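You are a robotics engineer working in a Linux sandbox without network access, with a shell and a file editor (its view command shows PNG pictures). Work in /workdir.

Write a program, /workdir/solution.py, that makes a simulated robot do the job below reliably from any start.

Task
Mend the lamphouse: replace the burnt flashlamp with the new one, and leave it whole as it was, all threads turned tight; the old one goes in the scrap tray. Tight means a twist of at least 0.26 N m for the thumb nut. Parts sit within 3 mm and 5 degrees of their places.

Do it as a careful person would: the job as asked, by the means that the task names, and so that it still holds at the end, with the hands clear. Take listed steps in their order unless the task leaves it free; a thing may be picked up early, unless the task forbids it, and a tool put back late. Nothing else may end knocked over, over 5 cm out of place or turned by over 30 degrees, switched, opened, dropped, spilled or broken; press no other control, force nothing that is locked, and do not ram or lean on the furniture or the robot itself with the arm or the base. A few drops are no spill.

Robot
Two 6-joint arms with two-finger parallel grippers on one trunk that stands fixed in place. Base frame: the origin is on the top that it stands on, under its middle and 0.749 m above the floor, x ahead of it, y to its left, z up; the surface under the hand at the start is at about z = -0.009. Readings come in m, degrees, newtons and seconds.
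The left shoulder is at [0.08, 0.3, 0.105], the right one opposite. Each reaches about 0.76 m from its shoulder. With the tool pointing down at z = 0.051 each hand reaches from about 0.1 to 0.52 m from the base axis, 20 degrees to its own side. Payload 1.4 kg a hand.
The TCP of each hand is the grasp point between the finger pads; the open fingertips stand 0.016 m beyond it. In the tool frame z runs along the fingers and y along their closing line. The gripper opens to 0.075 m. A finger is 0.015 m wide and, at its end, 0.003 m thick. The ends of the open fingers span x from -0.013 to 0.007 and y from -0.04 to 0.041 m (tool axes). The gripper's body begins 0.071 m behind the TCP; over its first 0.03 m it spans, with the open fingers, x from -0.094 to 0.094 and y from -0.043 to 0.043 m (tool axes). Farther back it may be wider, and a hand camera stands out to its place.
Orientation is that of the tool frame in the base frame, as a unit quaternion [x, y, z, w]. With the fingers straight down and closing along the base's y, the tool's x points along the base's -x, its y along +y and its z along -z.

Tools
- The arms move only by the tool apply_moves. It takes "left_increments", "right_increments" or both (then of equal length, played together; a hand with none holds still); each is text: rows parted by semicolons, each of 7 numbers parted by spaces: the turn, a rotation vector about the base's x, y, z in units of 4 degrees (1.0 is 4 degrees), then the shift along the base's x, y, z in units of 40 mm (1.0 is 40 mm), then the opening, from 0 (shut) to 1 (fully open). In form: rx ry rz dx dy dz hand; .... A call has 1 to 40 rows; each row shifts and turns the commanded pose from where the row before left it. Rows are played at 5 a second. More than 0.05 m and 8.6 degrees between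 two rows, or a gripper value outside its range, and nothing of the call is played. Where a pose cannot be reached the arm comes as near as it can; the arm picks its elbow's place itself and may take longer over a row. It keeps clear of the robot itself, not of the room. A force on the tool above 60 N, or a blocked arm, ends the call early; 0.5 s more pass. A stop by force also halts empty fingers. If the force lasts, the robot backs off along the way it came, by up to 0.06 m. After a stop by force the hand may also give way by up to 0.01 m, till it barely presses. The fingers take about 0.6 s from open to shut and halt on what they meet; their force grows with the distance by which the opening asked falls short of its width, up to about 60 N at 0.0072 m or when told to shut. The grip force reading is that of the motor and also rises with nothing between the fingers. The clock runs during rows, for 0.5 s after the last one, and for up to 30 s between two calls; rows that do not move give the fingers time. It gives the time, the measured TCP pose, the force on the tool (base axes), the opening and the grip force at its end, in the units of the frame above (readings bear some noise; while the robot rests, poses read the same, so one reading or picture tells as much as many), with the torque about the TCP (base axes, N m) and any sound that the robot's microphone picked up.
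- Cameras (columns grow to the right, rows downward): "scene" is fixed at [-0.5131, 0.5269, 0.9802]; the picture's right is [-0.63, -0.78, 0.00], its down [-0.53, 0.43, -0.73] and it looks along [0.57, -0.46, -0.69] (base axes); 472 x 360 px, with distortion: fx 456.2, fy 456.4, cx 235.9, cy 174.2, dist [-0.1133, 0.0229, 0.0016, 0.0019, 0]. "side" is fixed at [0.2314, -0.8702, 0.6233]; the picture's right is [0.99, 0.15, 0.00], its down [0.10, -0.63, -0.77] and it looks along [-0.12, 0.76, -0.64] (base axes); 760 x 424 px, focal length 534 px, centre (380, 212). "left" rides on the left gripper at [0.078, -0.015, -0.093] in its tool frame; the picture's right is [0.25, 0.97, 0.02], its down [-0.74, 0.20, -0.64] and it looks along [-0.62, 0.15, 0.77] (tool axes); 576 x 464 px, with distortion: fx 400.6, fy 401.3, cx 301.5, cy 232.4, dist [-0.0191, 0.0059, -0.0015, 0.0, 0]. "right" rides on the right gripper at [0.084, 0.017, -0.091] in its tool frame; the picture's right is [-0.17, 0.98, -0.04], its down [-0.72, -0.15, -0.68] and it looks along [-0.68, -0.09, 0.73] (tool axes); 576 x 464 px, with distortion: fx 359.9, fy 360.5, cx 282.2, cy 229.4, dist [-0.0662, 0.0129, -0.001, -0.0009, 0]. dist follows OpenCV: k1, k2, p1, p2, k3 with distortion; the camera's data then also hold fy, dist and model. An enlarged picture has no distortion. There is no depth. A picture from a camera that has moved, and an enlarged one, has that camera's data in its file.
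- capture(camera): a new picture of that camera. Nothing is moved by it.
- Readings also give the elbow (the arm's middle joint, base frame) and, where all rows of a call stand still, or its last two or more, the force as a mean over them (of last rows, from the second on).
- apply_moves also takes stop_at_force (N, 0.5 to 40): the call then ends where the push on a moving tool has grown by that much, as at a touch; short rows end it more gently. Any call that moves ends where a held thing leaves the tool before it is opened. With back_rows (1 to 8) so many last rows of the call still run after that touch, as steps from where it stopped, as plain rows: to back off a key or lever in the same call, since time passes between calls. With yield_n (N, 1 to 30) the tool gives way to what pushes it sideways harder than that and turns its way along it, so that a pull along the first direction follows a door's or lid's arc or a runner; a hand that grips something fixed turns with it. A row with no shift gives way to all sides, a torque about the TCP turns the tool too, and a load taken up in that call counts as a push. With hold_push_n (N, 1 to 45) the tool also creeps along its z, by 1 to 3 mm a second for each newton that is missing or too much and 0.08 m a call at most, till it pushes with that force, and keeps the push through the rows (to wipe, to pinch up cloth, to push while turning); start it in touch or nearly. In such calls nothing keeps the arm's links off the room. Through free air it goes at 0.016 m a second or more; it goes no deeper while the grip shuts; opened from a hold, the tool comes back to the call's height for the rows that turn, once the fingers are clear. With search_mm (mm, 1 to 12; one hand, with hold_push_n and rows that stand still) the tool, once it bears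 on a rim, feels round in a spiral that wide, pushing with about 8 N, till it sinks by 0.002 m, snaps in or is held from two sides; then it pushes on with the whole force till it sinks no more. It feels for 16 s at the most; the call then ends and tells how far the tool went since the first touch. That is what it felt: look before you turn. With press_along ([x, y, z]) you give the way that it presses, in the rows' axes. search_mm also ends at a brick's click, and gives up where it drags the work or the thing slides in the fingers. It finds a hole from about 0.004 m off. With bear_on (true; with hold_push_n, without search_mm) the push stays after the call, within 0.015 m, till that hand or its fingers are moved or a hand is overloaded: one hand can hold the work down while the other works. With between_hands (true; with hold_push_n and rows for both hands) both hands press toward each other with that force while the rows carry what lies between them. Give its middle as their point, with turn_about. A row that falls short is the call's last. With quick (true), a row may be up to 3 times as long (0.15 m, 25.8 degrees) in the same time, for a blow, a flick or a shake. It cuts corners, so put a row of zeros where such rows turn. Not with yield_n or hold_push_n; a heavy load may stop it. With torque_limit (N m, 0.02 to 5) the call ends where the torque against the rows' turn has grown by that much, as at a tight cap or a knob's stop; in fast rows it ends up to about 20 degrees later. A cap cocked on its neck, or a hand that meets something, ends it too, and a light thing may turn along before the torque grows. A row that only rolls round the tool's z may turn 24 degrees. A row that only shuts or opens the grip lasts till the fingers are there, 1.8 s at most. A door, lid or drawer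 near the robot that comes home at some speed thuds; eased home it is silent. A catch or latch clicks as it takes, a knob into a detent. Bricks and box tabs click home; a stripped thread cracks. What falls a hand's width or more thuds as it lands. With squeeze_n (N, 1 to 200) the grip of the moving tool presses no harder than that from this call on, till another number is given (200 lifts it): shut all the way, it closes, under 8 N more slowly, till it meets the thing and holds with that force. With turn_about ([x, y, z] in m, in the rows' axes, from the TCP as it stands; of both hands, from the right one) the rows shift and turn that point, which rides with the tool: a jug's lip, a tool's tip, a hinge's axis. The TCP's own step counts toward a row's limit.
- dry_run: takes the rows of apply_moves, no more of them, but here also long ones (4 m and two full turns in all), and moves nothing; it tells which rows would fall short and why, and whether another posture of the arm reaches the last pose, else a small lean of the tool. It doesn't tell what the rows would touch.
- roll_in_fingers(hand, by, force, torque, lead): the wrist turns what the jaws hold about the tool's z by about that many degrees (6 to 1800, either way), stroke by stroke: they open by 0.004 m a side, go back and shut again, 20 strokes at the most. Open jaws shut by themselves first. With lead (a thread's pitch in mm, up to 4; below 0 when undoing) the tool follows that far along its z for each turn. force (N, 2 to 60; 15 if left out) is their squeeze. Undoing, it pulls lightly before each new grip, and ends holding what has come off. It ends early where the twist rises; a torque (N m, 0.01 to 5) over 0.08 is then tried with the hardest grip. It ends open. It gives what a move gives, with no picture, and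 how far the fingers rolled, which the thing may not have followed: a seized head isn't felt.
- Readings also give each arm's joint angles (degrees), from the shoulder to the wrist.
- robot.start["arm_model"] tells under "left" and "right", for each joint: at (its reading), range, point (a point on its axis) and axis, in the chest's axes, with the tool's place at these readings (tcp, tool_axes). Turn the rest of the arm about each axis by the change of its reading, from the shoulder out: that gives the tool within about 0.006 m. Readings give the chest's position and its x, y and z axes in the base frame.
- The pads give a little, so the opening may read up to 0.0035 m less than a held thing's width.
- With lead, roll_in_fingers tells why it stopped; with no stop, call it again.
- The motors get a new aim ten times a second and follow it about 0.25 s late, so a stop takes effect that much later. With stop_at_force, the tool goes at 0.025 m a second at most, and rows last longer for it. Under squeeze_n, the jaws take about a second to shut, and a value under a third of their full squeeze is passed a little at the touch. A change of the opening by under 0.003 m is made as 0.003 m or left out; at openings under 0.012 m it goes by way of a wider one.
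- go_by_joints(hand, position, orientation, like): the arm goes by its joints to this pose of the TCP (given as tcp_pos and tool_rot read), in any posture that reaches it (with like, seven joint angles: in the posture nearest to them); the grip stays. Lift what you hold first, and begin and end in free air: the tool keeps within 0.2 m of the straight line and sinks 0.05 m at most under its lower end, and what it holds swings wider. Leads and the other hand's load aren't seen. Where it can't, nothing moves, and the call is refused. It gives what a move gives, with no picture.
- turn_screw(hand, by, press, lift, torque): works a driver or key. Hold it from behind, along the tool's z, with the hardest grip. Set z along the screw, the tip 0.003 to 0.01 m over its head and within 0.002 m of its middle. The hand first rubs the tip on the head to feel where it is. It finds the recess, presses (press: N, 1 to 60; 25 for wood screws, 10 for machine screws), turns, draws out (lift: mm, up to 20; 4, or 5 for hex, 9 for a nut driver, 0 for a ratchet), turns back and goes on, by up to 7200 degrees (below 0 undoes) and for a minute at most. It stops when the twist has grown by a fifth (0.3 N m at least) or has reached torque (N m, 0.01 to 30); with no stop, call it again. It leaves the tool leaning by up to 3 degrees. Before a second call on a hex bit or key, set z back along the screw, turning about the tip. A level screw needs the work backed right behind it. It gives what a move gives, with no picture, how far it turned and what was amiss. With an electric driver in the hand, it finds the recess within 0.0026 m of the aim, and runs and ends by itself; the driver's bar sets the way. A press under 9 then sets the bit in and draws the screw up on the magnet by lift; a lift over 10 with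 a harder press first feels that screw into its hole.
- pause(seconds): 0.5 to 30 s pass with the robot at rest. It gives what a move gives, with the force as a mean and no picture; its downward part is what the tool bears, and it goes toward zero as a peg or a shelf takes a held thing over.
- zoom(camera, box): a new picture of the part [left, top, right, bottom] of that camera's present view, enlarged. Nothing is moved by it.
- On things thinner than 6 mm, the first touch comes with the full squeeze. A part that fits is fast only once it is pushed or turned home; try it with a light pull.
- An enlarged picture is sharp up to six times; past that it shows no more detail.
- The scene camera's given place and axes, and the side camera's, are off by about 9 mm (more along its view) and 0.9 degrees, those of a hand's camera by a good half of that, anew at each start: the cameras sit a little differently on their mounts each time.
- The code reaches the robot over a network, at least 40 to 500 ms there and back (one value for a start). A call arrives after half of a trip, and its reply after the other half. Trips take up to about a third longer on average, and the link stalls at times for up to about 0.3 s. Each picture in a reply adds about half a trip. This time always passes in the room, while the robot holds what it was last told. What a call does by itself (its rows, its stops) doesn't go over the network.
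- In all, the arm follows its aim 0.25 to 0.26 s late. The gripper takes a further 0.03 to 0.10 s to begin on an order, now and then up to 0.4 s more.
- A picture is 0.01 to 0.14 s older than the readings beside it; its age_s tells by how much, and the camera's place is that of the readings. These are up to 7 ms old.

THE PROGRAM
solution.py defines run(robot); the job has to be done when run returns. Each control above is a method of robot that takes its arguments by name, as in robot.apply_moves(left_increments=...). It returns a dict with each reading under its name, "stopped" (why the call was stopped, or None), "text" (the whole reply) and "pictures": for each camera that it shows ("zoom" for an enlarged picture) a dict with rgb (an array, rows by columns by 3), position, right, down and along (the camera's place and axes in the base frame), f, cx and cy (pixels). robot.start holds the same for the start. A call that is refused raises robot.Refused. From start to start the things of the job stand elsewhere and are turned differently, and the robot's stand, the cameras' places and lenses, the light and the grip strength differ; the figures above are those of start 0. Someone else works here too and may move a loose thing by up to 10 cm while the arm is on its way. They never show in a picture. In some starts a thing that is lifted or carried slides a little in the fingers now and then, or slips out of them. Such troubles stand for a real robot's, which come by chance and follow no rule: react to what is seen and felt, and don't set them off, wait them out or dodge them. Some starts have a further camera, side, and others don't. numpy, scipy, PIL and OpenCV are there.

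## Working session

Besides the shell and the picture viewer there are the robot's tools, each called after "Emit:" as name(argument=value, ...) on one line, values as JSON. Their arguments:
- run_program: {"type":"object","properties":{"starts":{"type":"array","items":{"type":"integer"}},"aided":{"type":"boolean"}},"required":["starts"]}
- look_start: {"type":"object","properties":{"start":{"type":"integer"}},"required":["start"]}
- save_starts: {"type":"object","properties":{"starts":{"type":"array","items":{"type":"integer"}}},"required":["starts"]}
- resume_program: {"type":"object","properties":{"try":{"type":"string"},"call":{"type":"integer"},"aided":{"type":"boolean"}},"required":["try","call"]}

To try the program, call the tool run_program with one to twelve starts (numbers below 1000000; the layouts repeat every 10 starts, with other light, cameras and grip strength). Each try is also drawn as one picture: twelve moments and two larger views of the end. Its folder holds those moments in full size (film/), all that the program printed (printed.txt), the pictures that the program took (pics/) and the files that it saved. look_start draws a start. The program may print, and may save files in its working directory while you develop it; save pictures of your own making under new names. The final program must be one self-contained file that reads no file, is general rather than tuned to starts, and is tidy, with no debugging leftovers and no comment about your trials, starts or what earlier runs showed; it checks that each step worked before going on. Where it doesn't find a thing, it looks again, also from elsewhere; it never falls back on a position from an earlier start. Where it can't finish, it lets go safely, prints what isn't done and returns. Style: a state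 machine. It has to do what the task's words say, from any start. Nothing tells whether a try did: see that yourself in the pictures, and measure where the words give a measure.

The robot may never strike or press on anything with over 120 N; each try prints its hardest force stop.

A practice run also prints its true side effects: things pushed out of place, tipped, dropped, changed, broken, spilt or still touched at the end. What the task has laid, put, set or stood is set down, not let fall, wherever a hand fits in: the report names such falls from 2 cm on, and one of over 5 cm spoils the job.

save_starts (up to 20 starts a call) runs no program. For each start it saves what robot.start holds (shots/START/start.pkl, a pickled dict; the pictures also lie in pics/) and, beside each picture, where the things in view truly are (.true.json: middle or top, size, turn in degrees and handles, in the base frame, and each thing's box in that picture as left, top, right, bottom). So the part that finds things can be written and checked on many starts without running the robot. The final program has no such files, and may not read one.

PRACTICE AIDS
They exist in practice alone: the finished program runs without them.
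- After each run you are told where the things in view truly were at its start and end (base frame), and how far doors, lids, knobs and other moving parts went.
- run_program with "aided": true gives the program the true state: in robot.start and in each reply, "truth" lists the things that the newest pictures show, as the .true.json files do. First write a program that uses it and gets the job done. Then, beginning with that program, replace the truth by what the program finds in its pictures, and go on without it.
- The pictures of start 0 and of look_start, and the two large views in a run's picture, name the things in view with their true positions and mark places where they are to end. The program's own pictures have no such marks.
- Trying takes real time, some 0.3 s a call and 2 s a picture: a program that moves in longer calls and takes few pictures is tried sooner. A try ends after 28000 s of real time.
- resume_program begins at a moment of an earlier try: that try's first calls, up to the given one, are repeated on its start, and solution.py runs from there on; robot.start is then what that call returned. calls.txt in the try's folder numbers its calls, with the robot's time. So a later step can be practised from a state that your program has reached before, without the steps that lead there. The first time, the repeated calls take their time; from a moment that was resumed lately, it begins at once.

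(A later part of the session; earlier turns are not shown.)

Emit:
run_program(starts=[145,146,147,148,149,150,151,152,153,154,155,156])

```text
start 145: the program ran to its end; ended at 1979 s after 1349 calls; force stops 0; side effects: none; picture: runs/039_start145/film.png
truly, at the start (base frame, m): lamphouse body middle [0.186, 0.088, 0.034], turned -91.0 degrees; new flashlamp middle [0.187, 0.361, 0.015], turned 99.0 degrees; reflector hood middle [0.186, 0.088, 0.041], turned -91.0 degrees; clamp plate middle [0.186, 0.089, 0.063], turned -91.0 degrees; thumb nut middle [0.188, 0.169, 0.069], turned -91.0 degrees; thumb nut middle [0.185, 0.008, 0.07], turned 151.0 degrees; scrap top [0.206, -0.189, 0.0], turned -92.0 degrees; lamp cradle middle [0.187, 0.361, 0.005], turned -81.0 degrees; scrap tray middle [0.206, -0.189, 0.01], turned -92.0 degrees; leaflet middle [0.378, 0.084, 0.128], turned -92.0 degrees; leaflet middle [0.579, 0.13, 0.128], turned 88.0 degrees; yellow coax plug middle [0.144, -0.561, 0.003], turned -92.0 degrees; white flat box left front ear middle [0.72, -0.065, -0.003], turned to -0.0 degrees (shut 90.0, open 0.0); white tray middle [0.765, -0.458, 0.011], turned 88.0 degrees; yellow coax plug middle [0.142, -0.613, 0.003], turned -92.0 degrees
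truly, at the end (base frame, m): lamphouse body middle [0.19, 0.092, 0.034], turned -100.0 degrees; new flashlamp middle [0.19, 0.092, 0.041], turned -99.0 degrees; reflector hood middle [0.19, 0.092, 0.041], turned 81.0 degrees; clamp plate middle [0.191, 0.091, 0.063], turned -100.0 degrees; thumb nut middle [0.203, 0.171, 0.07], turned 20.0 degrees; thumb nut middle [0.177, 0.013, 0.07], turned 152.0 degrees; burnt flashlamp middle [0.205, -0.19, 0.006], turned -92.0 degrees; yellow coax plug middle [0.144, -0.561, 0.003], turned -92.0 degrees; lamp cradle middle [0.185, 0.361, 0.005], turned -81.0 degrees; yellow coax plug middle [0.142, -0.613, 0.003], turned -92.0 degrees; yellow coax lead middle [0.04, -0.583, -0.002]; scrap tray middle [0.206, -0.189, 0.01], turned -92.0 degrees; leaflet middle [0.378, 0.084, 0.128], turned -92.0 degrees
truly, parts that move: white flat box left front ear turns from 90 (shut) to 0 (open) degrees: -0 at the start, -0 to -0 on the way, -0 at the end
While trying to fit the reflector hood: the left hand was stopped: stopped in row 10 (left hand): the held thing left the tool; the commanded pose is now the measured one.
While trying to fit the reflector hood: the aim has moved.
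While trying to tighten the second thumb nut: the lamphouse doesn't stay put as the second thumb nut is turned.
The lamphouse is mended. The thumb nuts took 0.54 and 0.44 N m.

start 146: the program ran to its end; ended at 1306 s after 1056 calls; force stops 0; side effects: none; picture: runs/039_start146/film.png
truly, at the start (base frame, m): lamphouse body middle [0.231, 0.127, 0.038], turned -105.0 degrees; new flashlamp middle [0.25, 0.413, 0.016], turned 79.0 degrees; reflector hood middle [0.231, 0.127, 0.046], turned -105.0 degrees; clamp plate middle [0.231, 0.127, 0.071], turned -105.0 degrees; thumb nut middle [0.254, 0.215, 0.078], turned -105.0 degrees; thumb nut middle [0.208, 0.039, 0.079], turned -126.0 degrees; scrap top [0.189, -0.157, -0.001], turned -94.0 degrees; lamp cradle middle [0.251, 0.412, 0.006], turned -101.0 degrees; leaflet middle [0.395, 0.089, 0.127], turned -101.0 degrees; scrap tray middle [0.189, -0.157, 0.009], turned -94.0 degrees; leaflet middle [0.6, 0.105, 0.127], turned 79.0 degrees; grating case middle [0.783, -0.252, 0.008], turned 172.0 degrees; white tray middle [0.742, -0.517, 0.011], turned 112.0 degrees; white flat box inner wall middle [0.799, -0.185, -0.004], turned to 0.0 degrees (shut 90.0, open 0.0)
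truly, at the end (base frame, m): lamphouse body middle [0.231, 0.127, 0.038], turned -105.0 degrees; reflector hood middle [0.232, 0.128, 0.046], turned -105.0 degrees; clamp plate middle [0.231, 0.126, 0.071], turned -105.0 degrees; thumb nut middle [0.254, 0.215, 0.078], turned -163.0 degrees; thumb nut middle [0.208, 0.039, 0.078], turned 61.0 degrees; burnt flashlamp middle [0.19, -0.157, 0.005], turned -94.0 degrees; scrap top [0.189, -0.157, -0.001], turned -94.0 degrees; yellow coax plug middle [0.067, -0.513, 0.002], turned -101.0 degrees; lamp cradle middle [0.25, 0.413, 0.006], turned -102.0 degrees; yellow coax plug middle [0.057, -0.564, 0.002], turned -101.0 degrees; yellow coax lead middle [-0.04, -0.519, -0.003]; scrap tray middle [0.189, -0.157, 0.009], turned -94.0 degrees
truly, parts that move: white flat box inner wall turns from 90 (shut) to 0 (open) degrees: 0 at the start, 0 to 0 on the way, 0 at the end; white flat box left front ear turns from 90 (shut) to 0 (open) degrees: -0 at the start, -0 to -0 on the way, -0 at the end; white flat box wall top turns from 90 (shut) to 0 (open) degrees: -0 at the start, -0 to -0 on the way, -0 at the end
The lamphouse is mended. The thumb nuts took 0.60 and 0.59 N m.

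start 147: the program ran to its end; ended at 2177 s after 1324 calls; force stops 0; side effects: none; picture: runs/039_start147/film.png
truly, at the start (base frame, m): lamphouse body middle [0.135, 0.062, 0.032], turned -102.0 degrees; new flashlamp middle [0.196, 0.397, 0.011], turned 110.0 degrees; reflector hood middle [0.135, 0.062, 0.04], turned -102.0 degrees; clamp plate middle [0.135, 0.062, 0.064], turned -102.0 degrees; thumb nut middle [0.154, 0.147, 0.071], turned -102.0 degrees; thumb nut middle [0.116, -0.024, 0.072], turned 102.0 degrees; scrap top [0.207, -0.234, -0.005], turned -93.0 degrees; lamp cradle middle [0.196, 0.396, 0.001], turned -70.0 degrees; scrap tray middle [0.207, -0.234, 0.005], turned -93.0 degrees; leaflet middle [0.373, 0.061, 0.123], turned -91.0 degrees; leaflet middle [0.573, 0.112, 0.123], turned 89.0 degrees; yellow coax plug middle [0.155, -0.59, -0.002], turned -91.0 degrees; white flat box left front ear middle [0.718, -0.079, -0.008], turned to -0.0 degrees (shut 90.0, open 0.0); white tray middle [0.773, -0.471, 0.007], turned 89.0 degrees; grating case middle [0.814, -0.25, 0.005], turned 125.0 degrees; yellow coax plug middle [0.154, -0.642, -0.002], turned -91.0 degrees
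truly, at the end (base frame, m): lamphouse body middle [0.139, 0.061, 0.032], turned -107.0 degrees; new flashlamp middle [0.139, 0.061, 0.04], turned -107.0 degrees; reflector hood middle [0.14, 0.061, 0.04], turned -107.0 degrees; clamp plate middle [0.14, 0.061, 0.063], turned -107.0 degrees; thumb nut middle [0.165, 0.145, 0.071], turned 151.0 degrees; thumb nut middle [0.114, -0.022, 0.071], turned 157.0 degrees; burnt flashlamp middle [0.212, -0.235, 0.001], turned -93.0 degrees; scrap top [0.207, -0.235, -0.005], turned -93.0 degrees; lamp cradle middle [0.196, 0.396, 0.001], turned -70.0 degrees; yellow coax plug middle [0.155, -0.59, -0.002], turned -91.0 degrees; yellow coax plug middle [0.154, -0.642, -0.002], turned -91.0 degrees; yellow coax lead middle [0.051, -0.614, -0.007]; scrap tray middle [0.207, -0.235, 0.005], turned -93.0 degrees
truly, parts that move: white flat box left front ear turns from 90 (shut) to 0 (open) degrees: -0 at the start, -0 to -0 on the way, -0 at the end
While trying to fit the clamp plate: the aim has moved.
While trying to tighten the second thumb nut: the lamphouse doesn't stay put as the second thumb nut is turned.
The lamphouse is mended. The thumb nuts took 0.70 and 0.92 N m.

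start 148: the program ran to its end; ended at 1513 s after 1219 calls; force stops 0; side effects: none; picture: runs/039_start148/film.png
truly, at the start (base frame, m): lamphouse body middle [0.207, 0.04, 0.037], turned -103.0 degrees; new flashlamp middle [0.285, 0.358, 0.017], turned 132.0 degrees; reflector hood middle [0.207, 0.04, 0.044], turned -103.0 degrees; clamp plate middle [0.207, 0.04, 0.067], turned -103.0 degrees; thumb nut middle [0.226, 0.122, 0.076], turned 125.0 degrees; thumb nut middle [0.187, -0.042, 0.075], turned 174.0 degrees; scrap top [0.198, -0.227, 0.001], turned -91.0 degrees; lamp cradle middle [0.285, 0.358, 0.007], turned -48.0 degrees; scrap tray middle [0.198, -0.227, 0.011], turned -91.0 degrees; leaflet middle [0.381, 0.045, 0.13], turned -96.0 degrees; leaflet middle [0.584, 0.08, 0.13], turned 84.0 degrees; grating case middle [0.807, -0.316, 0.01], turned 129.0 degrees; yellow coax plug middle [0.109, -0.585, 0.004], turned -96.0 degrees; white flat box inner wall middle [0.809, -0.191, -0.002], turned to 0.0 degrees (shut 90.0, open 0.0); white flat box left side middle [0.724, -0.017, -0.002], turned to -0.0 degrees (shut 90.0, open 0.0)
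truly, at the end (base frame, m): lamphouse body middle [0.206, 0.041, 0.037], turned -104.0 degrees; new flashlamp middle [0.206, 0.04, 0.044], turned -103.0 degrees; reflector hood middle [0.205, 0.041, 0.044], turned -103.0 degrees; clamp plate middle [0.205, 0.041, 0.067], turned -104.0 degrees; thumb nut middle [0.225, 0.123, 0.074], turned 171.0 degrees; thumb nut middle [0.186, -0.041, 0.074], turned 45.0 degrees; burnt flashlamp middle [0.196, -0.228, 0.007], turned -91.0 degrees; yellow coax plug middle [0.109, -0.585, 0.004], turned -96.0 degrees; lamp cradle middle [0.282, 0.356, 0.007], turned -48.0 degrees; yellow coax plug middle [0.104, -0.636, 0.004], turned -96.0 degrees; yellow coax lead middle [0.003, -0.6, 0.0]; scrap tray middle [0.196, -0.227, 0.011], turned -91.0 degrees
truly, parts that move: white flat box inner wall turns from 90 (shut) to 0 (open) degrees: 0 at the start, 0 to 0 on the way, 0 at the end; white flat box left side turns from 90 (shut) to 0 (open) degrees: -0 at the start, -0 to -0 on the way, -0 at the end; white flat box left front ear turns from 90 (shut) to 0 (open) degrees: -0 at the start, -0 to -0 on the way, -0 at the end; white flat box lid flap turns from 90 (shut) to 0 (open) degrees: 0 at the start, 0 to 0 on the way, 0 at the end; white flat box left lid wing turns from 90 (shut) to 0 (open) degrees: 0 at the start, 0 to 0 on the way, 0 at the end
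The lamphouse is mended. The thumb nuts took 0.50 and 0.55 N m.

start 149: the program ran to its end; ended at 1108 s after 1013 calls; force stops 0; side effects: none; picture: runs/039_start149/film.png
truly, at the start (base frame, m): lamphouse body middle [0.236, 0.177, 0.037], turned -107.0 degrees; new flashlamp middle [0.23, 0.421, 0.015], turned 56.0 degrees; reflector hood middle [0.236, 0.177, 0.045], turned -107.0 degrees; clamp plate middle [0.236, 0.177, 0.07], turned -107.0 degrees; thumb nut middle [0.262, 0.264, 0.078], turned 35.0 degrees; thumb nut middle [0.209, 0.09, 0.078], turned 35.0 degrees; scrap top [0.168, -0.105, -0.002], turned -105.0 degrees; lamp cradle middle [0.23, 0.421, 0.005], turned -124.0 degrees; leaflet middle [0.395, 0.125, 0.127], turned -105.0 degrees; scrap tray middle [0.168, -0.105, 0.007], turned -105.0 degrees; white tray middle [0.627, -0.511, 0.008], turned 103.0 degrees; leaflet middle [0.601, 0.127, 0.127], turned 75.0 degrees; grating case middle [0.732, -0.283, 0.008], turned 138.0 degrees; white flat box left front ear middle [0.696, -0.094, -0.005], turned to -0.0 degrees (shut 90.0, open 0.0); yellow coax plug middle [0.027, -0.455, 0.001], turned -105.0 degrees; white flat box inner wall middle [0.78, -0.175, -0.005], turned to 0.0 degrees (shut 90.0, open 0.0)
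truly, at the end (base frame, m): lamphouse body middle [0.235, 0.177, 0.037], turned -107.0 degrees; new flashlamp middle [0.235, 0.176, 0.045], turned 73.0 degrees; reflector hood middle [0.235, 0.177, 0.045], turned -108.0 degrees; clamp plate middle [0.235, 0.177, 0.07], turned -107.0 degrees; thumb nut middle [0.262, 0.264, 0.077], turned 90.0 degrees; thumb nut middle [0.208, 0.09, 0.077], turned -26.0 degrees; burnt flashlamp middle [0.167, -0.107, 0.004], turned 75.0 degrees; scrap top [0.166, -0.104, -0.002], turned -105.0 degrees; lamp cradle middle [0.229, 0.421, 0.005], turned -124.0 degrees; yellow coax plug middle [0.027, -0.455, 0.001], turned -105.0 degrees; yellow coax plug middle [0.014, -0.505, 0.001], turned -105.0 degrees; yellow coax lead middle [-0.08, -0.453, -0.003]; scrap tray middle [0.166, -0.104, 0.007], turned -105.0 degrees; leaflet middle [0.395, 0.125, 0.127], turned -105.0 degrees
truly, parts that move: white flat box left front ear turns from 90 (shut) to 0 (open) degrees: -0 at the start, -0 to -0 on the way, -0 at the end; white flat box inner wall turns from 90 (shut) to 0 (open) degrees: 0 at the start, 0 to 0 on the way, 0 at the end; white flat box wall top turns from 90 (shut) to 0 (open) degrees: -0 at the start, -0 to -0 on the way, -0 at the end; white flat box left lid wing turns from 90 (shut) to 0 (open) degrees: 0 at the start, 0 to 0 on the way, 0 at the end
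The lamphouse is mended. The thumb nuts took 0.42 and 0.60 N m.

start 150: the program ran to its end; ended at 2268 s after 1647 calls; force stops 0; side effects: none; picture: runs/039_start150/film.png
truly, at the start (base frame, m): lamphouse body middle [0.197, -0.145, 0.033], turned -71.0 degrees; new flashlamp middle [0.114, 0.125, 0.012], turned 58.0 degrees; reflector hood middle [0.197, -0.145, 0.04], turned -71.0 degrees; clamp plate middle [0.197, -0.145, 0.064], turned -71.0 degrees; thumb nut middle [0.169, -0.062, 0.073], turned 103.0 degrees; thumb nut middle [0.226, -0.227, 0.072], turned -31.0 degrees; scrap top [0.269, -0.371, -0.005], turned -78.0 degrees; scrap tray middle [0.269, -0.371, 0.005], turned -78.0 degrees; leaflet middle [0.379, -0.069, 0.124], turned -81.0 degrees; leaflet middle [0.567, 0.015, 0.124], turned 99.0 degrees; lamp cradle middle [0.114, 0.125, 0.001], turned -122.0 degrees; white flat box left lid wing middle [0.705, 0.168, -0.007], turned to 0.0 degrees (shut 90.0, open 0.0); cage parts tray middle [0.528, 0.611, 0.008], turned -81.0 degrees; white flat box lid flap middle [0.782, 0.275, -0.007], turned to 0.0 degrees (shut 90.0, open 0.0); white flat box left back ear middle [0.711, 0.062, -0.007], turned to 0.0 degrees (shut 90.0, open 0.0); white flat box lid middle [0.796, 0.179, -0.007], turned to 0.0 degrees (shut 90.0, open 0.0)
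truly, at the end (base frame, m): lamphouse body middle [0.195, -0.144, 0.033], turned -73.0 degrees; new flashlamp middle [0.195, -0.145, 0.04], turned 107.0 degrees; reflector hood middle [0.196, -0.145, 0.04], turned -73.0 degrees; clamp plate middle [0.195, -0.144, 0.064], turned -73.0 degrees; thumb nut middle [0.17, -0.06, 0.071], turned -152.0 degrees; thumb nut middle [0.22, -0.228, 0.071], turned -72.0 degrees; burnt flashlamp middle [0.267, -0.371, 0.001], turned -78.0 degrees; scrap top [0.262, -0.372, -0.005], turned -78.0 degrees; scrap tray middle [0.262, -0.372, 0.005], turned -78.0 degrees; yellow coax plug middle [0.273, -0.747, -0.002], turned -81.0 degrees; yellow coax lead middle [0.174, -0.788, -0.006]; lamp cradle middle [0.114, 0.125, 0.001], turned -122.0 degrees; yellow coax plug middle [0.281, -0.798, -0.002], turned -81.0 degrees; cage plate middle [0.216, 0.837, -0.003], turned -87.0 degrees; cage parts tray middle [0.528, 0.611, 0.008], turned -81.0 degrees; head plate middle [0.31, 0.851, 0.0], turned -78.0 degrees
truly, parts that move: white flat box left lid wing turns from 90 (shut) to 0 (open) degrees: 0 at the start, 0 to 0 on the way, 0 at the end; white flat box lid flap turns from 90 (shut) to 0 (open) degrees: 0 at the start, 0 to 0 on the way, 0 at the end; white flat box left back ear turns from 90 (shut) to 0 (open) degrees: 0 at the start, 0 to 0 on the way, 0 at the end; white flat box lid turns from 90 (shut) to 0 (open) degrees: 0 at the start, 0 to 0 on the way, 0 at the end; white flat box left front ear turns from 90 (shut) to 0 (open) degrees: -0 at the start, -0 to -0 on the way, -0 at the end; white flat box left side turns from 90 (shut) to 0 (open) degrees: -0 at the start, -0 to -0 on the way, -0 at the end
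While trying to lift off the reflector hood: the right hand was stopped: stopped in row 6 (right hand): the held thing left the tool; the commanded pose is now the measured one.
While trying to fit the reflector hood: the reflector hood doesn't stand up.
While trying to fit the reflector hood: the aim has moved.
The lamphouse is mended. The thumb nuts took 0.72 and 0.57 N m.

start 151: the program ran to its end; ended at 1366 s after 1224 calls; force stops 0; side effects: none; picture: runs/039_start151/film.png
truly, at the start (base frame, m): lamphouse body middle [0.182, 0.236, 0.028], turned -112.0 degrees; new flashlamp middle [0.244, 0.429, 0.009], turned 28.0 degrees; reflector hood middle [0.182, 0.236, 0.035], turned -112.0 degrees; clamp plate middle [0.182, 0.236, 0.056], turned -112.0 degrees; thumb nut middle [0.211, 0.309, 0.063], turned -112.0 degrees; thumb nut middle [0.152, 0.163, 0.064], turned 12.0 degrees; scrap top [0.163, -0.085, -0.006], turned -101.0 degrees; leaflet middle [0.378, 0.164, 0.123], turned -102.0 degrees; lamp cradle middle [0.244, 0.428, 0.0], turned -152.0 degrees; leaflet middle [0.584, 0.177, 0.123], turned 78.0 degrees; white tray middle [0.669, -0.435, 0.004], turned 78.0 degrees; scrap tray middle [0.163, -0.085, 0.004], turned -101.0 degrees; grating case middle [0.742, -0.183, 0.004], turned 161.0 degrees; yellow coax plug middle [0.04, -0.433, -0.002], turned -102.0 degrees; white flat box left front ear middle [0.69, -0.039, -0.008], turned to -0.0 degrees (shut 90.0, open 0.0); yellow coax plug middle [0.029, -0.483, -0.002], turned -102.0 degrees
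truly, at the end (base frame, m): lamphouse body middle [0.18, 0.237, 0.028], turned -113.0 degrees; new flashlamp middle [0.18, 0.237, 0.035], turned -113.0 degrees; reflector hood middle [0.181, 0.237, 0.035], turned -113.0 degrees; clamp plate middle [0.18, 0.237, 0.056], turned -113.0 degrees; thumb nut middle [0.211, 0.31, 0.063], turned -14.0 degrees; thumb nut middle [0.149, 0.165, 0.063], turned 85.0 degrees; burnt flashlamp middle [0.162, -0.086, 0.0], turned -102.0 degrees; scrap top [0.163, -0.085, -0.006], turned -101.0 degrees; lamp cradle middle [0.243, 0.43, 0.0], turned -152.0 degrees; yellow coax plug middle [0.04, -0.433, -0.002], turned -102.0 degrees; yellow coax plug middle [0.029, -0.483, -0.002], turned -102.0 degrees; yellow coax lead middle [-0.067, -0.437, -0.007]; leaflet middle [0.378, 0.164, 0.123], turned -102.0 degrees; scrap tray middle [0.163, -0.085, 0.004], turned -101.0 degrees
truly, parts that move: white flat box left front ear turns from 90 (shut) to 0 (open) degrees: -0 at the start, -0 to -0 on the way, -0 at the end; white flat box left lid wing turns from 90 (shut) to 0 (open) degrees: 0 at the start, 0 to 0 on the way, 0 at the end
The lamphouse is mended. The thumb nuts took 0.75 and 0.48 N m.

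start 152: the program ran to its end; ended at 1757 s after 1266 calls; force stops 0; side effects: none; picture: runs/039_start152/film.png
truly, at the start (base frame, m): lamphouse body middle [0.153, 0.0, 0.036], turned -82.0 degrees; new flashlamp middle [0.186, 0.252, 0.015], turned 129.0 degrees; reflector hood middle [0.153, 0.0, 0.044], turned -82.0 degrees; clamp plate middle [0.153, 0.0, 0.068], turned -82.0 degrees; thumb nut middle [0.14, 0.089, 0.078], turned -164.0 degrees; thumb nut middle [0.166, -0.088, 0.077], turned 45.0 degrees; scrap top [0.239, -0.321, -0.002], turned -78.0 degrees; lamp cradle middle [0.187, 0.252, 0.004], turned -51.0 degrees; scrap tray middle [0.239, -0.321, 0.007], turned -78.0 degrees; leaflet middle [0.353, -0.034, 0.127], turned -81.0 degrees; leaflet middle [0.541, 0.052, 0.127], turned 99.0 degrees; cage parts tray middle [0.443, 0.607, 0.012], turned -112.0 degrees; white flat box left lid wing middle [0.677, 0.206, -0.005], turned to 0.0 degrees (shut 90.0, open 0.0); yellow coax lead middle [0.154, -0.754, -0.003]
truly, at the end (base frame, m): lamphouse body middle [0.151, 0.0, 0.036], turned -82.0 degrees; new flashlamp middle [0.151, 0.0, 0.044], turned 98.0 degrees; reflector hood middle [0.152, -0.001, 0.044], turned -82.0 degrees; clamp plate middle [0.152, 0.0, 0.068], turned -82.0 degrees; thumb nut middle [0.139, 0.088, 0.076], turned 145.0 degrees; thumb nut middle [0.163, -0.089, 0.076], turned -104.0 degrees; burnt flashlamp middle [0.24, -0.322, 0.004], turned -78.0 degrees; scrap top [0.239, -0.321, -0.002], turned -78.0 degrees; scrap tray middle [0.239, -0.321, 0.007], turned -78.0 degrees; lamp cradle middle [0.187, 0.252, 0.004], turned -51.0 degrees; yellow coax plug middle [0.252, -0.712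, 0.001], turned -81.0 degrees; yellow coax lead middle [0.154, -0.754, -0.003]; cage parts tray middle [0.443, 0.607, 0.012], turned -112.0 degrees; yellow coax plug middle [0.26, -0.763, 0.001], turned -81.0 degrees
truly, parts that move: white flat box left lid wing turns from 90 (shut) to 0 (open) degrees: 0 at the start, 0 to 0 on the way, 0 at the end; white flat box lid flap turns from 90 (shut) to 0 (open) degrees: 0 at the start, 0 to 0 on the way, 0 at the end
While trying to fit the reflector hood: the aim has moved.
The lamphouse is mended. The thumb nuts took 0.56 and 0.61 N m.

start 153: the program ran to its end; ended at 1440 s after 1088 calls; force stops 0; side effects: none; picture: runs/039_start153/film.png
truly, at the start (base frame, m): lamphouse body middle [0.16, 0.123, 0.04], turned -100.0 degrees; new flashlamp middle [0.212, 0.374, 0.018], turned 72.0 degrees; reflector hood middle [0.16, 0.123, 0.048], turned -100.0 degrees; clamp plate middle [0.16, 0.123, 0.073], turned -100.0 degrees; thumb nut middle [0.175, 0.213, 0.082], turned 171.0 degrees; thumb nut middle [0.145, 0.033, 0.08], turned -100.0 degrees; scrap top [0.18, -0.135, 0.0], turned -96.0 degrees; lamp cradle middle [0.213, 0.374, 0.007], turned -108.0 degrees; leaflet middle [0.389, 0.102, 0.129], turned -101.0 degrees; scrap tray middle [0.18, -0.135, 0.01], turned -96.0 degrees; leaflet middle [0.595, 0.117, 0.129], turned 79.0 degrees; white flat box left front ear middle [0.703, -0.098, -0.002], turned to -0.0 degrees (shut 90.0, open 0.0); white tray middle [0.67, -0.544, 0.011], turned 52.0 degrees; grating case middle [0.774, -0.256, 0.011], turned -160.0 degrees; yellow coax plug middle [0.057, -0.498, 0.003], turned -101.0 degrees; white flat box inner wall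 middle [0.792, -0.174, -0.002], turned to 0.0 degrees (shut 90.0, open 0.0)
truly, at the end (base frame, m): lamphouse body middle [0.159, 0.124, 0.04], turned -100.0 degrees; reflector hood middle [0.161, 0.125, 0.048], turned -100.0 degrees; clamp plate middle [0.16, 0.124, 0.073], turned -100.0 degrees; thumb nut middle [0.175, 0.214, 0.08], turned 81.0 degrees; thumb nut middle [0.144, 0.034, 0.08], turned -95.0 degrees; burnt flashlamp middle [0.179, -0.135, 0.007], turned -96.0 degrees; scrap top [0.18, -0.135, 0.0], turned -96.0 degrees; yellow coax plug middle [0.057, -0.498, 0.003], turned -101.0 degrees; lamp cradle middle [0.212, 0.374, 0.007], turned -108.0 degrees; yellow coax plug middle [0.047, -0.549, 0.003], turned -101.0 degrees; yellow coax lead middle [-0.05, -0.503, -0.001]; scrap tray middle [0.18, -0.135, 0.01], turned -96.0 degrees; leaflet middle [0.389, 0.102, 0.129], turned -101.0 degrees
truly, parts that move: white flat box left front ear turns from 90 (shut) to 0 (open) degrees: -0 at the start, -0 to -0 on the way, -0 at the end; white flat box inner wall turns from 90 (shut) to 0 (open) degrees: 0 at the start, 0 to 0 on the way, 0 at the end
The lamphouse is mended. The thumb nuts took 0.58 and 0.77 N m.

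start 154: the program ran to its end; ended at 1362 s after 1082 calls; force stops 0; side effects: none; picture: runs/039_start154/film.png
truly, at the start (base frame, m): 
truly, at the end (base frame, m): lamphouse body middle [0.217, 0.112, 0.035], turned -97.0 degrees; new flashlamp middle [0.217, 0.112, 0.042], turned -97.0 degrees; reflector hood middle [0.217, 0.112, 0.042], turned -97.0 degrees; clamp plate middle [0.217, 0.111, 0.064], turned -97.0 degrees; thumb nut middle [0.226, 0.192, 0.07], turned 68.0 degrees; thumb nut middle [0.207, 0.031, 0.07], turned 63.0 degrees; burnt flashlamp middle [0.187, -0.207, 0.006], turned -95.0 degrees; scrap top [0.189, -0.205, 0.0], turned -94.0 degrees; yellow coax plug middle [0.076, -0.575, 0.003], turned -100.0 degrees; lamp cradle middle [0.276, 0.338, 0.006], turned -103.0 degrees; yellow coax plug middle [0.067, -0.626, 0.003], turned -100.0 degrees; yellow coax lead middle [-0.03, -0.583, -0.001]; scrap tray middle [0.189, -0.205, 0.009], turned -94.0 degrees
The lamphouse is mended. The thumb nuts took 0.46 and 0.44 N m.

start 155: the program ran to its end; ended at 1336 s after 1150 calls; force stops 0; side effects: none; picture: runs/039_start155/film.png
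truly, at the start (base frame, m): lamphouse body middle [0.186, 0.088, 0.034], turned -91.0 degrees; new flashlamp middle [0.187, 0.361, 0.015], turned 99.0 degrees; reflector hood middle [0.186, 0.088, 0.041], turned -91.0 degrees; clamp plate middle [0.186, 0.089, 0.063], turned -91.0 degrees; thumb nut middle [0.188, 0.169, 0.069], turned -91.0 degrees; thumb nut middle [0.185, 0.008, 0.07], turned 151.0 degrees; scrap top [0.206, -0.189, 0.0], turned -92.0 degrees; lamp cradle middle [0.187, 0.361, 0.005], turned -81.0 degrees; scrap tray middle [0.206, -0.189, 0.01], turned -92.0 degrees; leaflet middle [0.378, 0.084, 0.128], turned -92.0 degrees; leaflet middle [0.579, 0.13, 0.128], turned 88.0 degrees; white tray middle [0.765, -0.458, 0.011], turned 88.0 degrees
truly, at the end (base frame, m): lamphouse body middle [0.185, 0.09, 0.034], turned -93.0 degrees; new flashlamp middle [0.185, 0.089, 0.041], turned -93.0 degrees; reflector hood middle [0.185, 0.09, 0.041], turned -93.0 degrees; clamp plate middle [0.185, 0.089, 0.063], turned -93.0 degrees; thumb nut middle [0.189, 0.17, 0.07], turned 27.0 degrees; thumb nut middle [0.181, 0.01, 0.069], turned 29.0 degrees; burnt flashlamp middle [0.204, -0.19, 0.006], turned -93.0 degrees; scrap top [0.206, -0.189, 0.0], turned -92.0 degrees; yellow coax plug middle [0.144, -0.561, 0.003], turned -92.0 degrees; lamp cradle middle [0.185, 0.361, 0.005], turned -81.0 degrees; yellow coax plug middle [0.142, -0.613, 0.003], turned -92.0 degrees; yellow coax lead middle [0.04, -0.583, -0.002]; scrap tray middle [0.206, -0.189, 0.01], turned -92.0 degrees; leaflet middle [0.378, 0.084, 0.128], turned -92.0 degrees
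truly, parts that move: white flat box left front ear turns from 90 (shut) to 0 (open) degrees: -0 at the start, -0 to -0 on the way, -0 at the end
The lamphouse is mended. The thumb nuts took 0.56 and 0.49 N m.

start 156: the program ran to its end; ended at 1668 s after 1124 calls; force stops 0; side effects: none; picture: runs/039_start156/film.png
truly, at the start (base frame, m): lamphouse body middle [0.231, 0.127, 0.038], turned -105.0 degrees; new flashlamp middle [0.25, 0.413, 0.016], turned 79.0 degrees; reflector hood middle [0.231, 0.127, 0.046], turned -105.0 degrees; clamp plate middle [0.231, 0.127, 0.071], turned -105.0 degrees; thumb nut middle [0.254, 0.215, 0.078], turned -105.0 degrees; thumb nut middle [0.208, 0.039, 0.079], turned -126.0 degrees; scrap top [0.189, -0.157, -0.001], turned -94.0 degrees; lamp cradle middle [0.251, 0.412, 0.006], turned -101.0 degrees; leaflet middle [0.395, 0.089, 0.127], turned -101.0 degrees; scrap tray middle [0.189, -0.157, 0.009], turned -94.0 degrees; leaflet middle [0.6, 0.105, 0.127], turned 79.0 degrees; white flat box left front ear middle [0.71, -0.109, -0.004], turned to -0.0 degrees (shut 90.0, open 0.0); grating case middle [0.783, -0.252, 0.008], turned 172.0 degrees; white tray middle [0.742, -0.517, 0.011], turned 112.0 degrees; white flat box inner wall middle [0.799, -0.185, -0.004], turned to 0.0 degrees (shut 90.0, open 0.0); white flat box wall top middle [0.805, -0.157, -0.004], turned to -0.0 degrees (shut 90.0, open 0.0)
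truly, at the end (base frame, m): lamphouse body middle [0.231, 0.127, 0.038], turned -105.0 degrees; new flashlamp middle [0.231, 0.128, 0.046], turned -105.0 degrees; reflector hood middle [0.232, 0.127, 0.046], turned -105.0 degrees; clamp plate middle [0.231, 0.127, 0.071], turned -105.0 degrees; thumb nut middle [0.254, 0.215, 0.078], turned -152.0 degrees; thumb nut middle [0.208, 0.039, 0.078], turned -7.0 degrees; burnt flashlamp middle [0.189, -0.158, 0.005], turned -94.0 degrees; scrap top [0.189, -0.157, -0.001], turned -94.0 degrees; yellow coax plug middle [0.067, -0.513, 0.002], turned -101.0 degrees; lamp cradle middle [0.248, 0.413, 0.006], turned -101.0 degrees; yellow coax plug middle [0.057, -0.564, 0.002], turned -101.0 degrees; yellow coax lead middle [-0.04, -0.519, -0.003]; scrap tray middle [0.189, -0.157, 0.009], turned -94.0 degrees
truly, parts that move: white flat box left front ear turns from 90 (shut) to 0 (open) degrees: -0 at the start, -0 to -0 on the way, -0 at the end; white flat box inner wall turns from 90 (shut) to 0 (open) degrees: 0 at the start, 0 to 0 on the way, 0 at the end; white flat box wall top turns from 90 (shut) to 0 (open) degrees: -0 at the start, -0 to -0 on the way, -0 at the end
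While trying to fit the clamp plate: the left hand was stopped: stopped in row 3 (left hand): the held thing left the tool; the commanded pose is now the measured one.
While trying to fit the clamp plate: the left hand was stopped: stopped in row 3 (left hand): the held thing left the tool; the commanded pose is now the measured one.
The lamphouse is mended. The thumb nuts took 0.68 and 0.59 N m.
```

```bash
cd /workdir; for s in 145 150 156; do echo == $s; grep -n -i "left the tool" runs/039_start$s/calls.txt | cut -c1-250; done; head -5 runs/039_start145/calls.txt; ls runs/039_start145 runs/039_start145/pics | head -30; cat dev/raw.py
```

```text
== 145
== 150
== 156
1 0.9 s go_by_joints
2 1.2 s capture
3 2.4 s go_by_joints
4 2.7 s capture
5 3.2 s capture
runs/039_start145:
calls.txt
film
film.png
pics
printed.txt
solution.py

runs/039_start145/pics:
000_left.json
000_left.png
000_right.json
000_right.png
000_scene.json
000_scene.png
000_side.json
000_side.png
002_left.json
002_left.png
004_right.json
004_right.png
005_scene.json
005_scene.png
007_left.json
007_left.png
009_left.json
009_left.png
012_right.json
012_right.png
014_right.json
# python3 dev/raw.py run ncols scale picno... (numbers of the files in pics/)
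import sys,glob,cv2,os
sys.path.insert(0,'/workdir/dev')
from viz import sheet
k=float(sys.argv[3]); ims=[]
for n in sys.argv[4:]:
    im=cv2.resize(cv2.imread(glob.glob(f'/workdir/runs/{sys.argv[1]}/pics/{int(n):03d}_*.png')[0])[:,:,::-1],(int(576*k),int(464*k)),interpolation=cv2.INTER_AREA).copy(); cv2.putText(im,n,(3,14),0,.5,(255,0,0)); ims.append(im)
if os.path.exists('/workdir/view/m.png'): os.remove('/workdir/view/m.png')
sheet(ims,int(sys.argv[2]),'/workdir/view/m.png')
```

View /workdir/runs/039_start145/film.png

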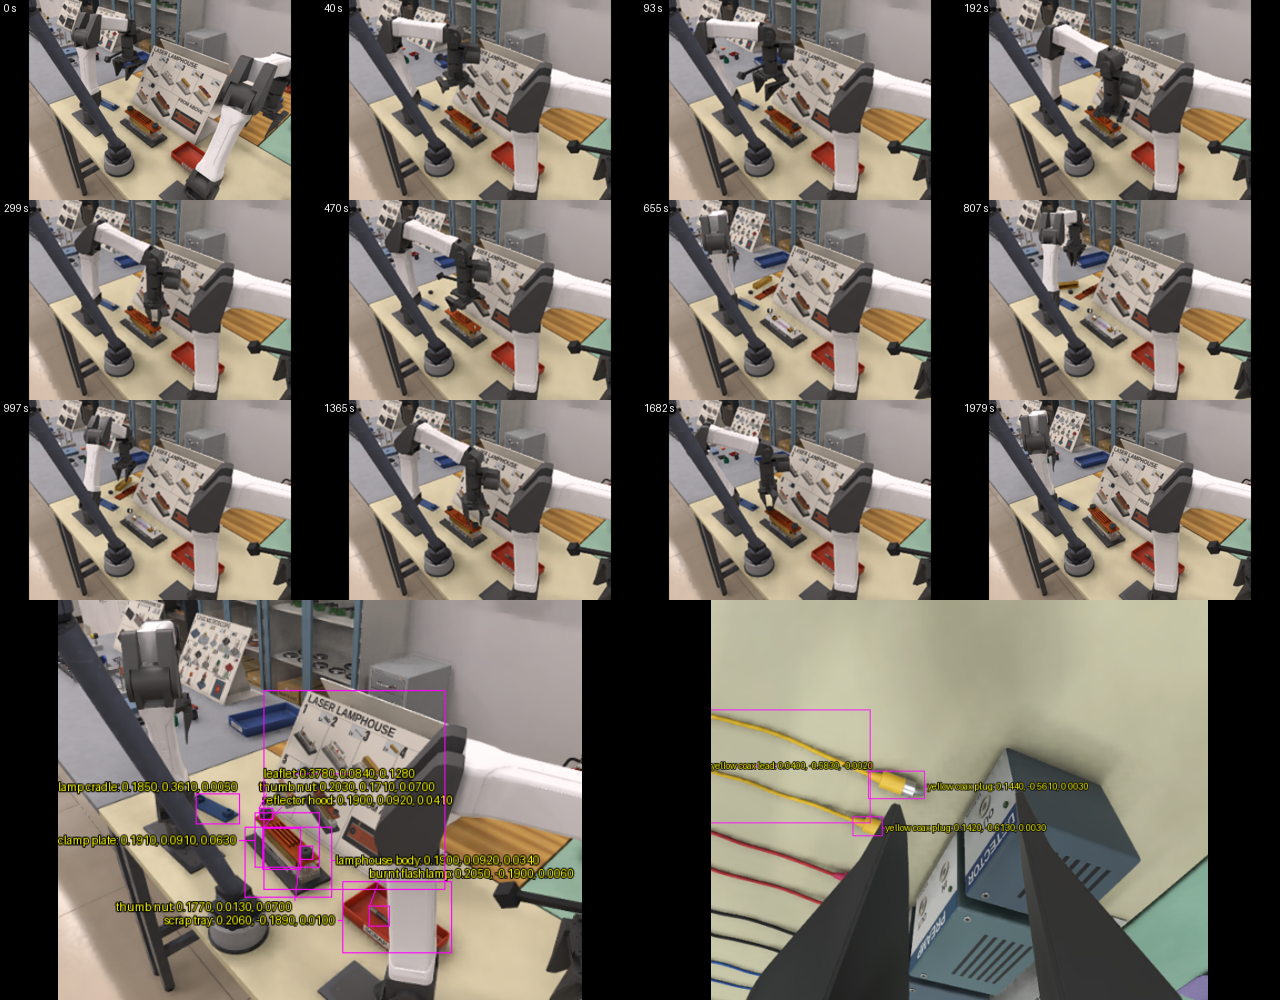

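```bash
cd /workdir; awk '$2>640 && $2<1040' runs/039_start145/calls.txt | grep -v "apply_moves\|dry_run\|go_by" | awk '{printf "%s(%d%s) ",$1,$2,substr($4,1,1)}'; echo; ls runs/039_start145/pics/*.png | wc -l
```

```text
406(646c) 414(660c) 416(662c) 418(664c) 426(675c) 431(688c) 433(690c) 435(692c) 436(693z) 448(709c) 451(713c) 452(713z) 465(729c) 469(734c) 474(745c) 476(747c) 478(749c) 486(759c) 496(771z) 500(776z) 504(782z) 508(788z) 512(800c) 513(800z) 517(808z) 521(814z) 525(822z) 531(836c) 533(838c) 536(842c) 544(851c) 549(862c) 563(883c) 564(883z) 568(892z) 572(899z) 576(906z) 581(914c) 582(914z) 586(920c) 590(927c) 594(933c) 595(934z) 599(940z) 603(947z) 607(952z) 614(964c) 616(966c) 619(969c) 627(979c) 632(985c) 641(997c) 646(1002c) 648(1004c) 650(1007c) 658(1017c) 662(1028c) 664(1030c) 666(1032c) 667(1033z) 
363
```

```bash
cd /workdir; python3 dev/raw.py 039_start145 6 0.38 474 478 486 496 500 504 508 512 517 521 525 531 536 544 549 563 568 572 576 581 586 590 594 599 603 607 614 619 627 632 641 646 650 658 662 664
```

```text
Traceback (most recent call last):
  File "/workdir/dev/raw.py", line 7, in <module>
    im=cv2.resize(cv2.imread(glob.glob(f'/workdir/runs/{sys.argv[1]}/pics/{int(n):03d}_*.png')[0])[:,:,::-1],(int(576*k),int(464*k)),interpolation=cv2.INTER_AREA).copy(); cv2.putText(im,n,(3,14),0,.5,(255,0,0)); ims.append(im)
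                             ~~~~~~~~~~~~~~~~~~~~~~~~~~~~~~~~~~~~~~~~~~~~~~~~~~~~~~~~~~~~~~~~~^^^
IndexError: list index out of range
```

View /workdir/view/m.png

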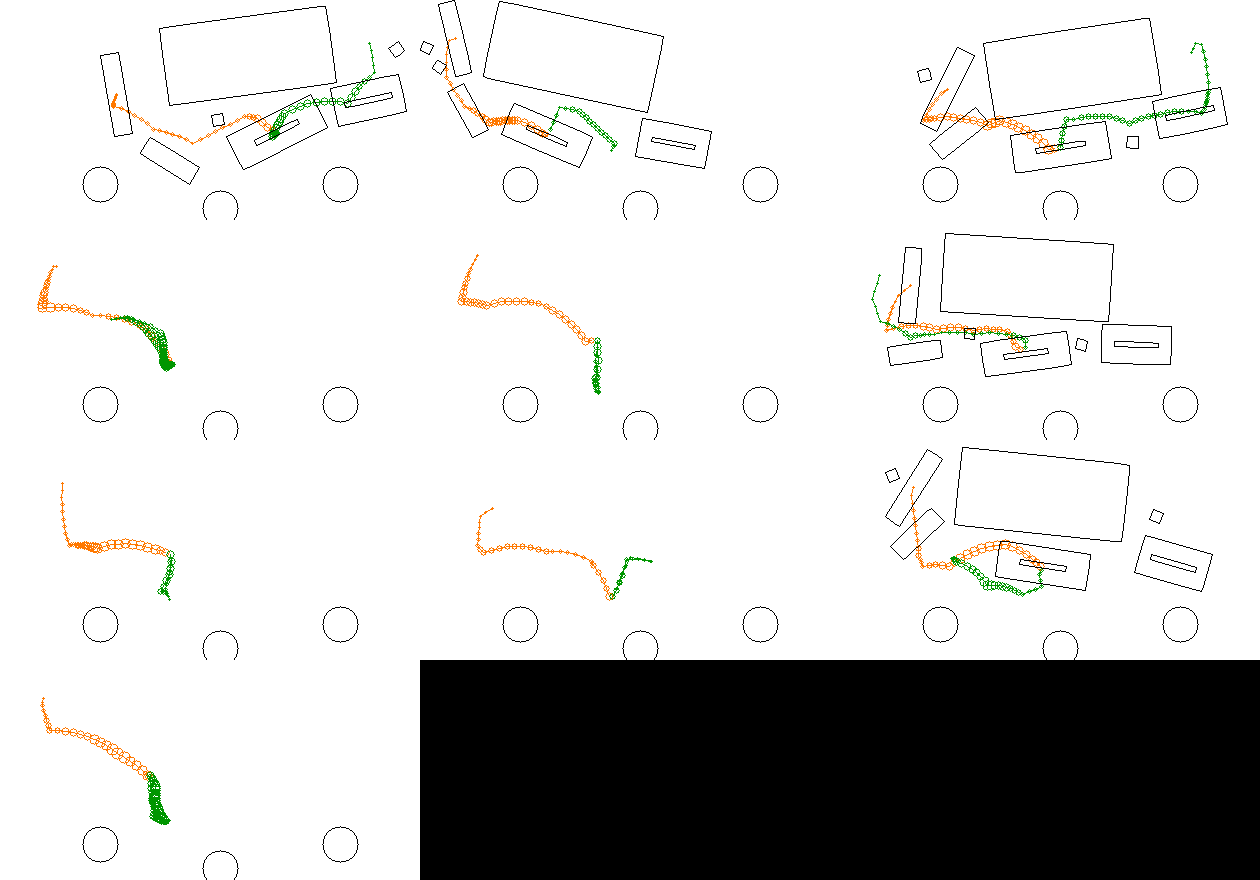

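```bash
cd /workdir; rm -f view/m.png; ls runs/039_start145/pics/*.png | xargs -n1 basename | sort -n | awk -F_ '$1>400 && $1<680' | tr '\n' ' ' | sed 's/.png//g'; cat runs/039_start145/pics/002_left.json | head -40
```

```text
407_right 408_right 413_right 414_right 418_right 419_right 424_right 426_right 429_right 437_right 441_right 443_right 453_right 462_left 464_left 466_left 474_left 479_left 482_left 484_left 485_zoom 497_left 500_left 501_zoom 515_left 519_left 524_left 526_left 528_left 536_left 547_zoom 551_zoom 555_zoom 559_zoom 563_left 564_zoom 569_zoom 573_zoom 577_zoom 583_left 585_left 588_left 597_left 602_left 616_left 617_zoom 621_zoom 626_zoom 630_zoom 635_left 636_zoom 640_left 644_left 648_left 649_zoom 653_zoom 658_zoom 662_zoom 669_left 671_left 674_left {"position": [0.2109, 0.3545, 0.2105], "right": [-0.2198, 0.9742, 0.0523], "down": [0.7508, 0.1348, 0.6467], "along": [0.6229, 0.1814, -0.761], "f": 347.9, "cx": 277.0, "cy": 232.6, "fy": 347.4, "dist": [-0.018, 0.0071, 0.0018, -0.0013, 0], "model": "radial", "age_s": 0.042}
```

```bash
cd /workdir; python3 dev/raw.py 039_start145 6 0.38 524 528 536 547 551 555 559 563 569 573 577 583 588 597 602 616 621 626 630 635 640 644 648 653 658 662 669 674 $(ls runs/039_start145/pics/*.png | xargs -n1 basename | sort -n | awk -F_ '$1>675 && $1<725{print $1}' | head -8)
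```

```text
(no output)
```

View /workdir/view/m.png

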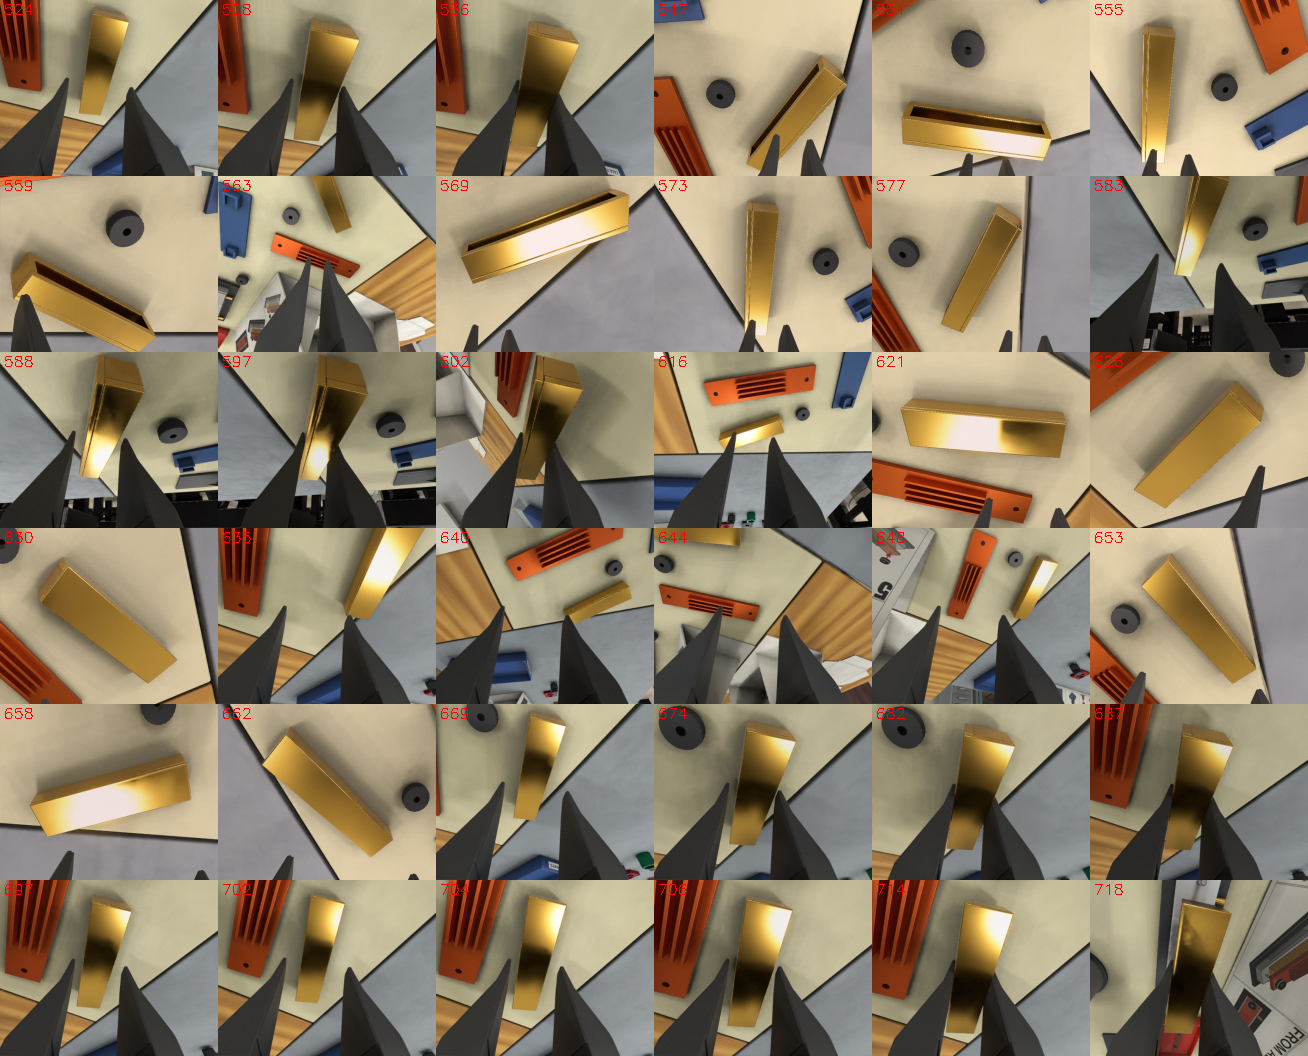

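```bash
cd /workdir; ls runs/039_start150/pics/*.png | xargs -n1 basename | sort -n | awk -F_ '$1>330 && $1<1150' | tr '\n' ' ' | sed 's/.png//g; s/_left/l/g; s/_right/r/g; s/_zoom/z/g; s/_scene/s/g'
```

```text
342r 347r 350r 353r 360r 372z 376z 380z 384z 388r 389r 394r 395r 400r 402r 405r 411r 415r 418r 427r 435l 437l 440l 448l 452l 454l 456l 457z 476l 480l 489r 491r 493r 505r 511r 528r 529z 533z 537z 542z 547r 549r 553r 561r 566r 583r 584z 588z 592z 596z 602r 604r 607r 615r 620r 634r 635z 640z 644z 648z 653r 655r 658r 663r 669r 682r 683z 687z 691z 695z 700r 703r 706r 714r 719r 731r 732z 736z 741z 745z 752r 754r 757r 765r 770r 787r 788z 792z 796z 800z 805r 807r 809r 817r 823r 836r 837z 841z 845z 849z 854r 856r 858r 867r 872r 888r 889z 893z 897z 901z 907r 916r 918r 921r 927r 932r 947r 948z 952z 957z 961z 966r 968r 970r 978r 983r 999r 1000z 1005z 1009z 1013z 1018r 1020r 1023r 1031r 1035r 1037r 1039r 1040z 1056r 1061r 1066r 1068r 1070r 1075r 1079r 1081r 1083r 1084z 1100r 1104r 1109r 1111r 1114r 1123r 1127r 1129r 1131r 1132z 1142r 1146r 
```

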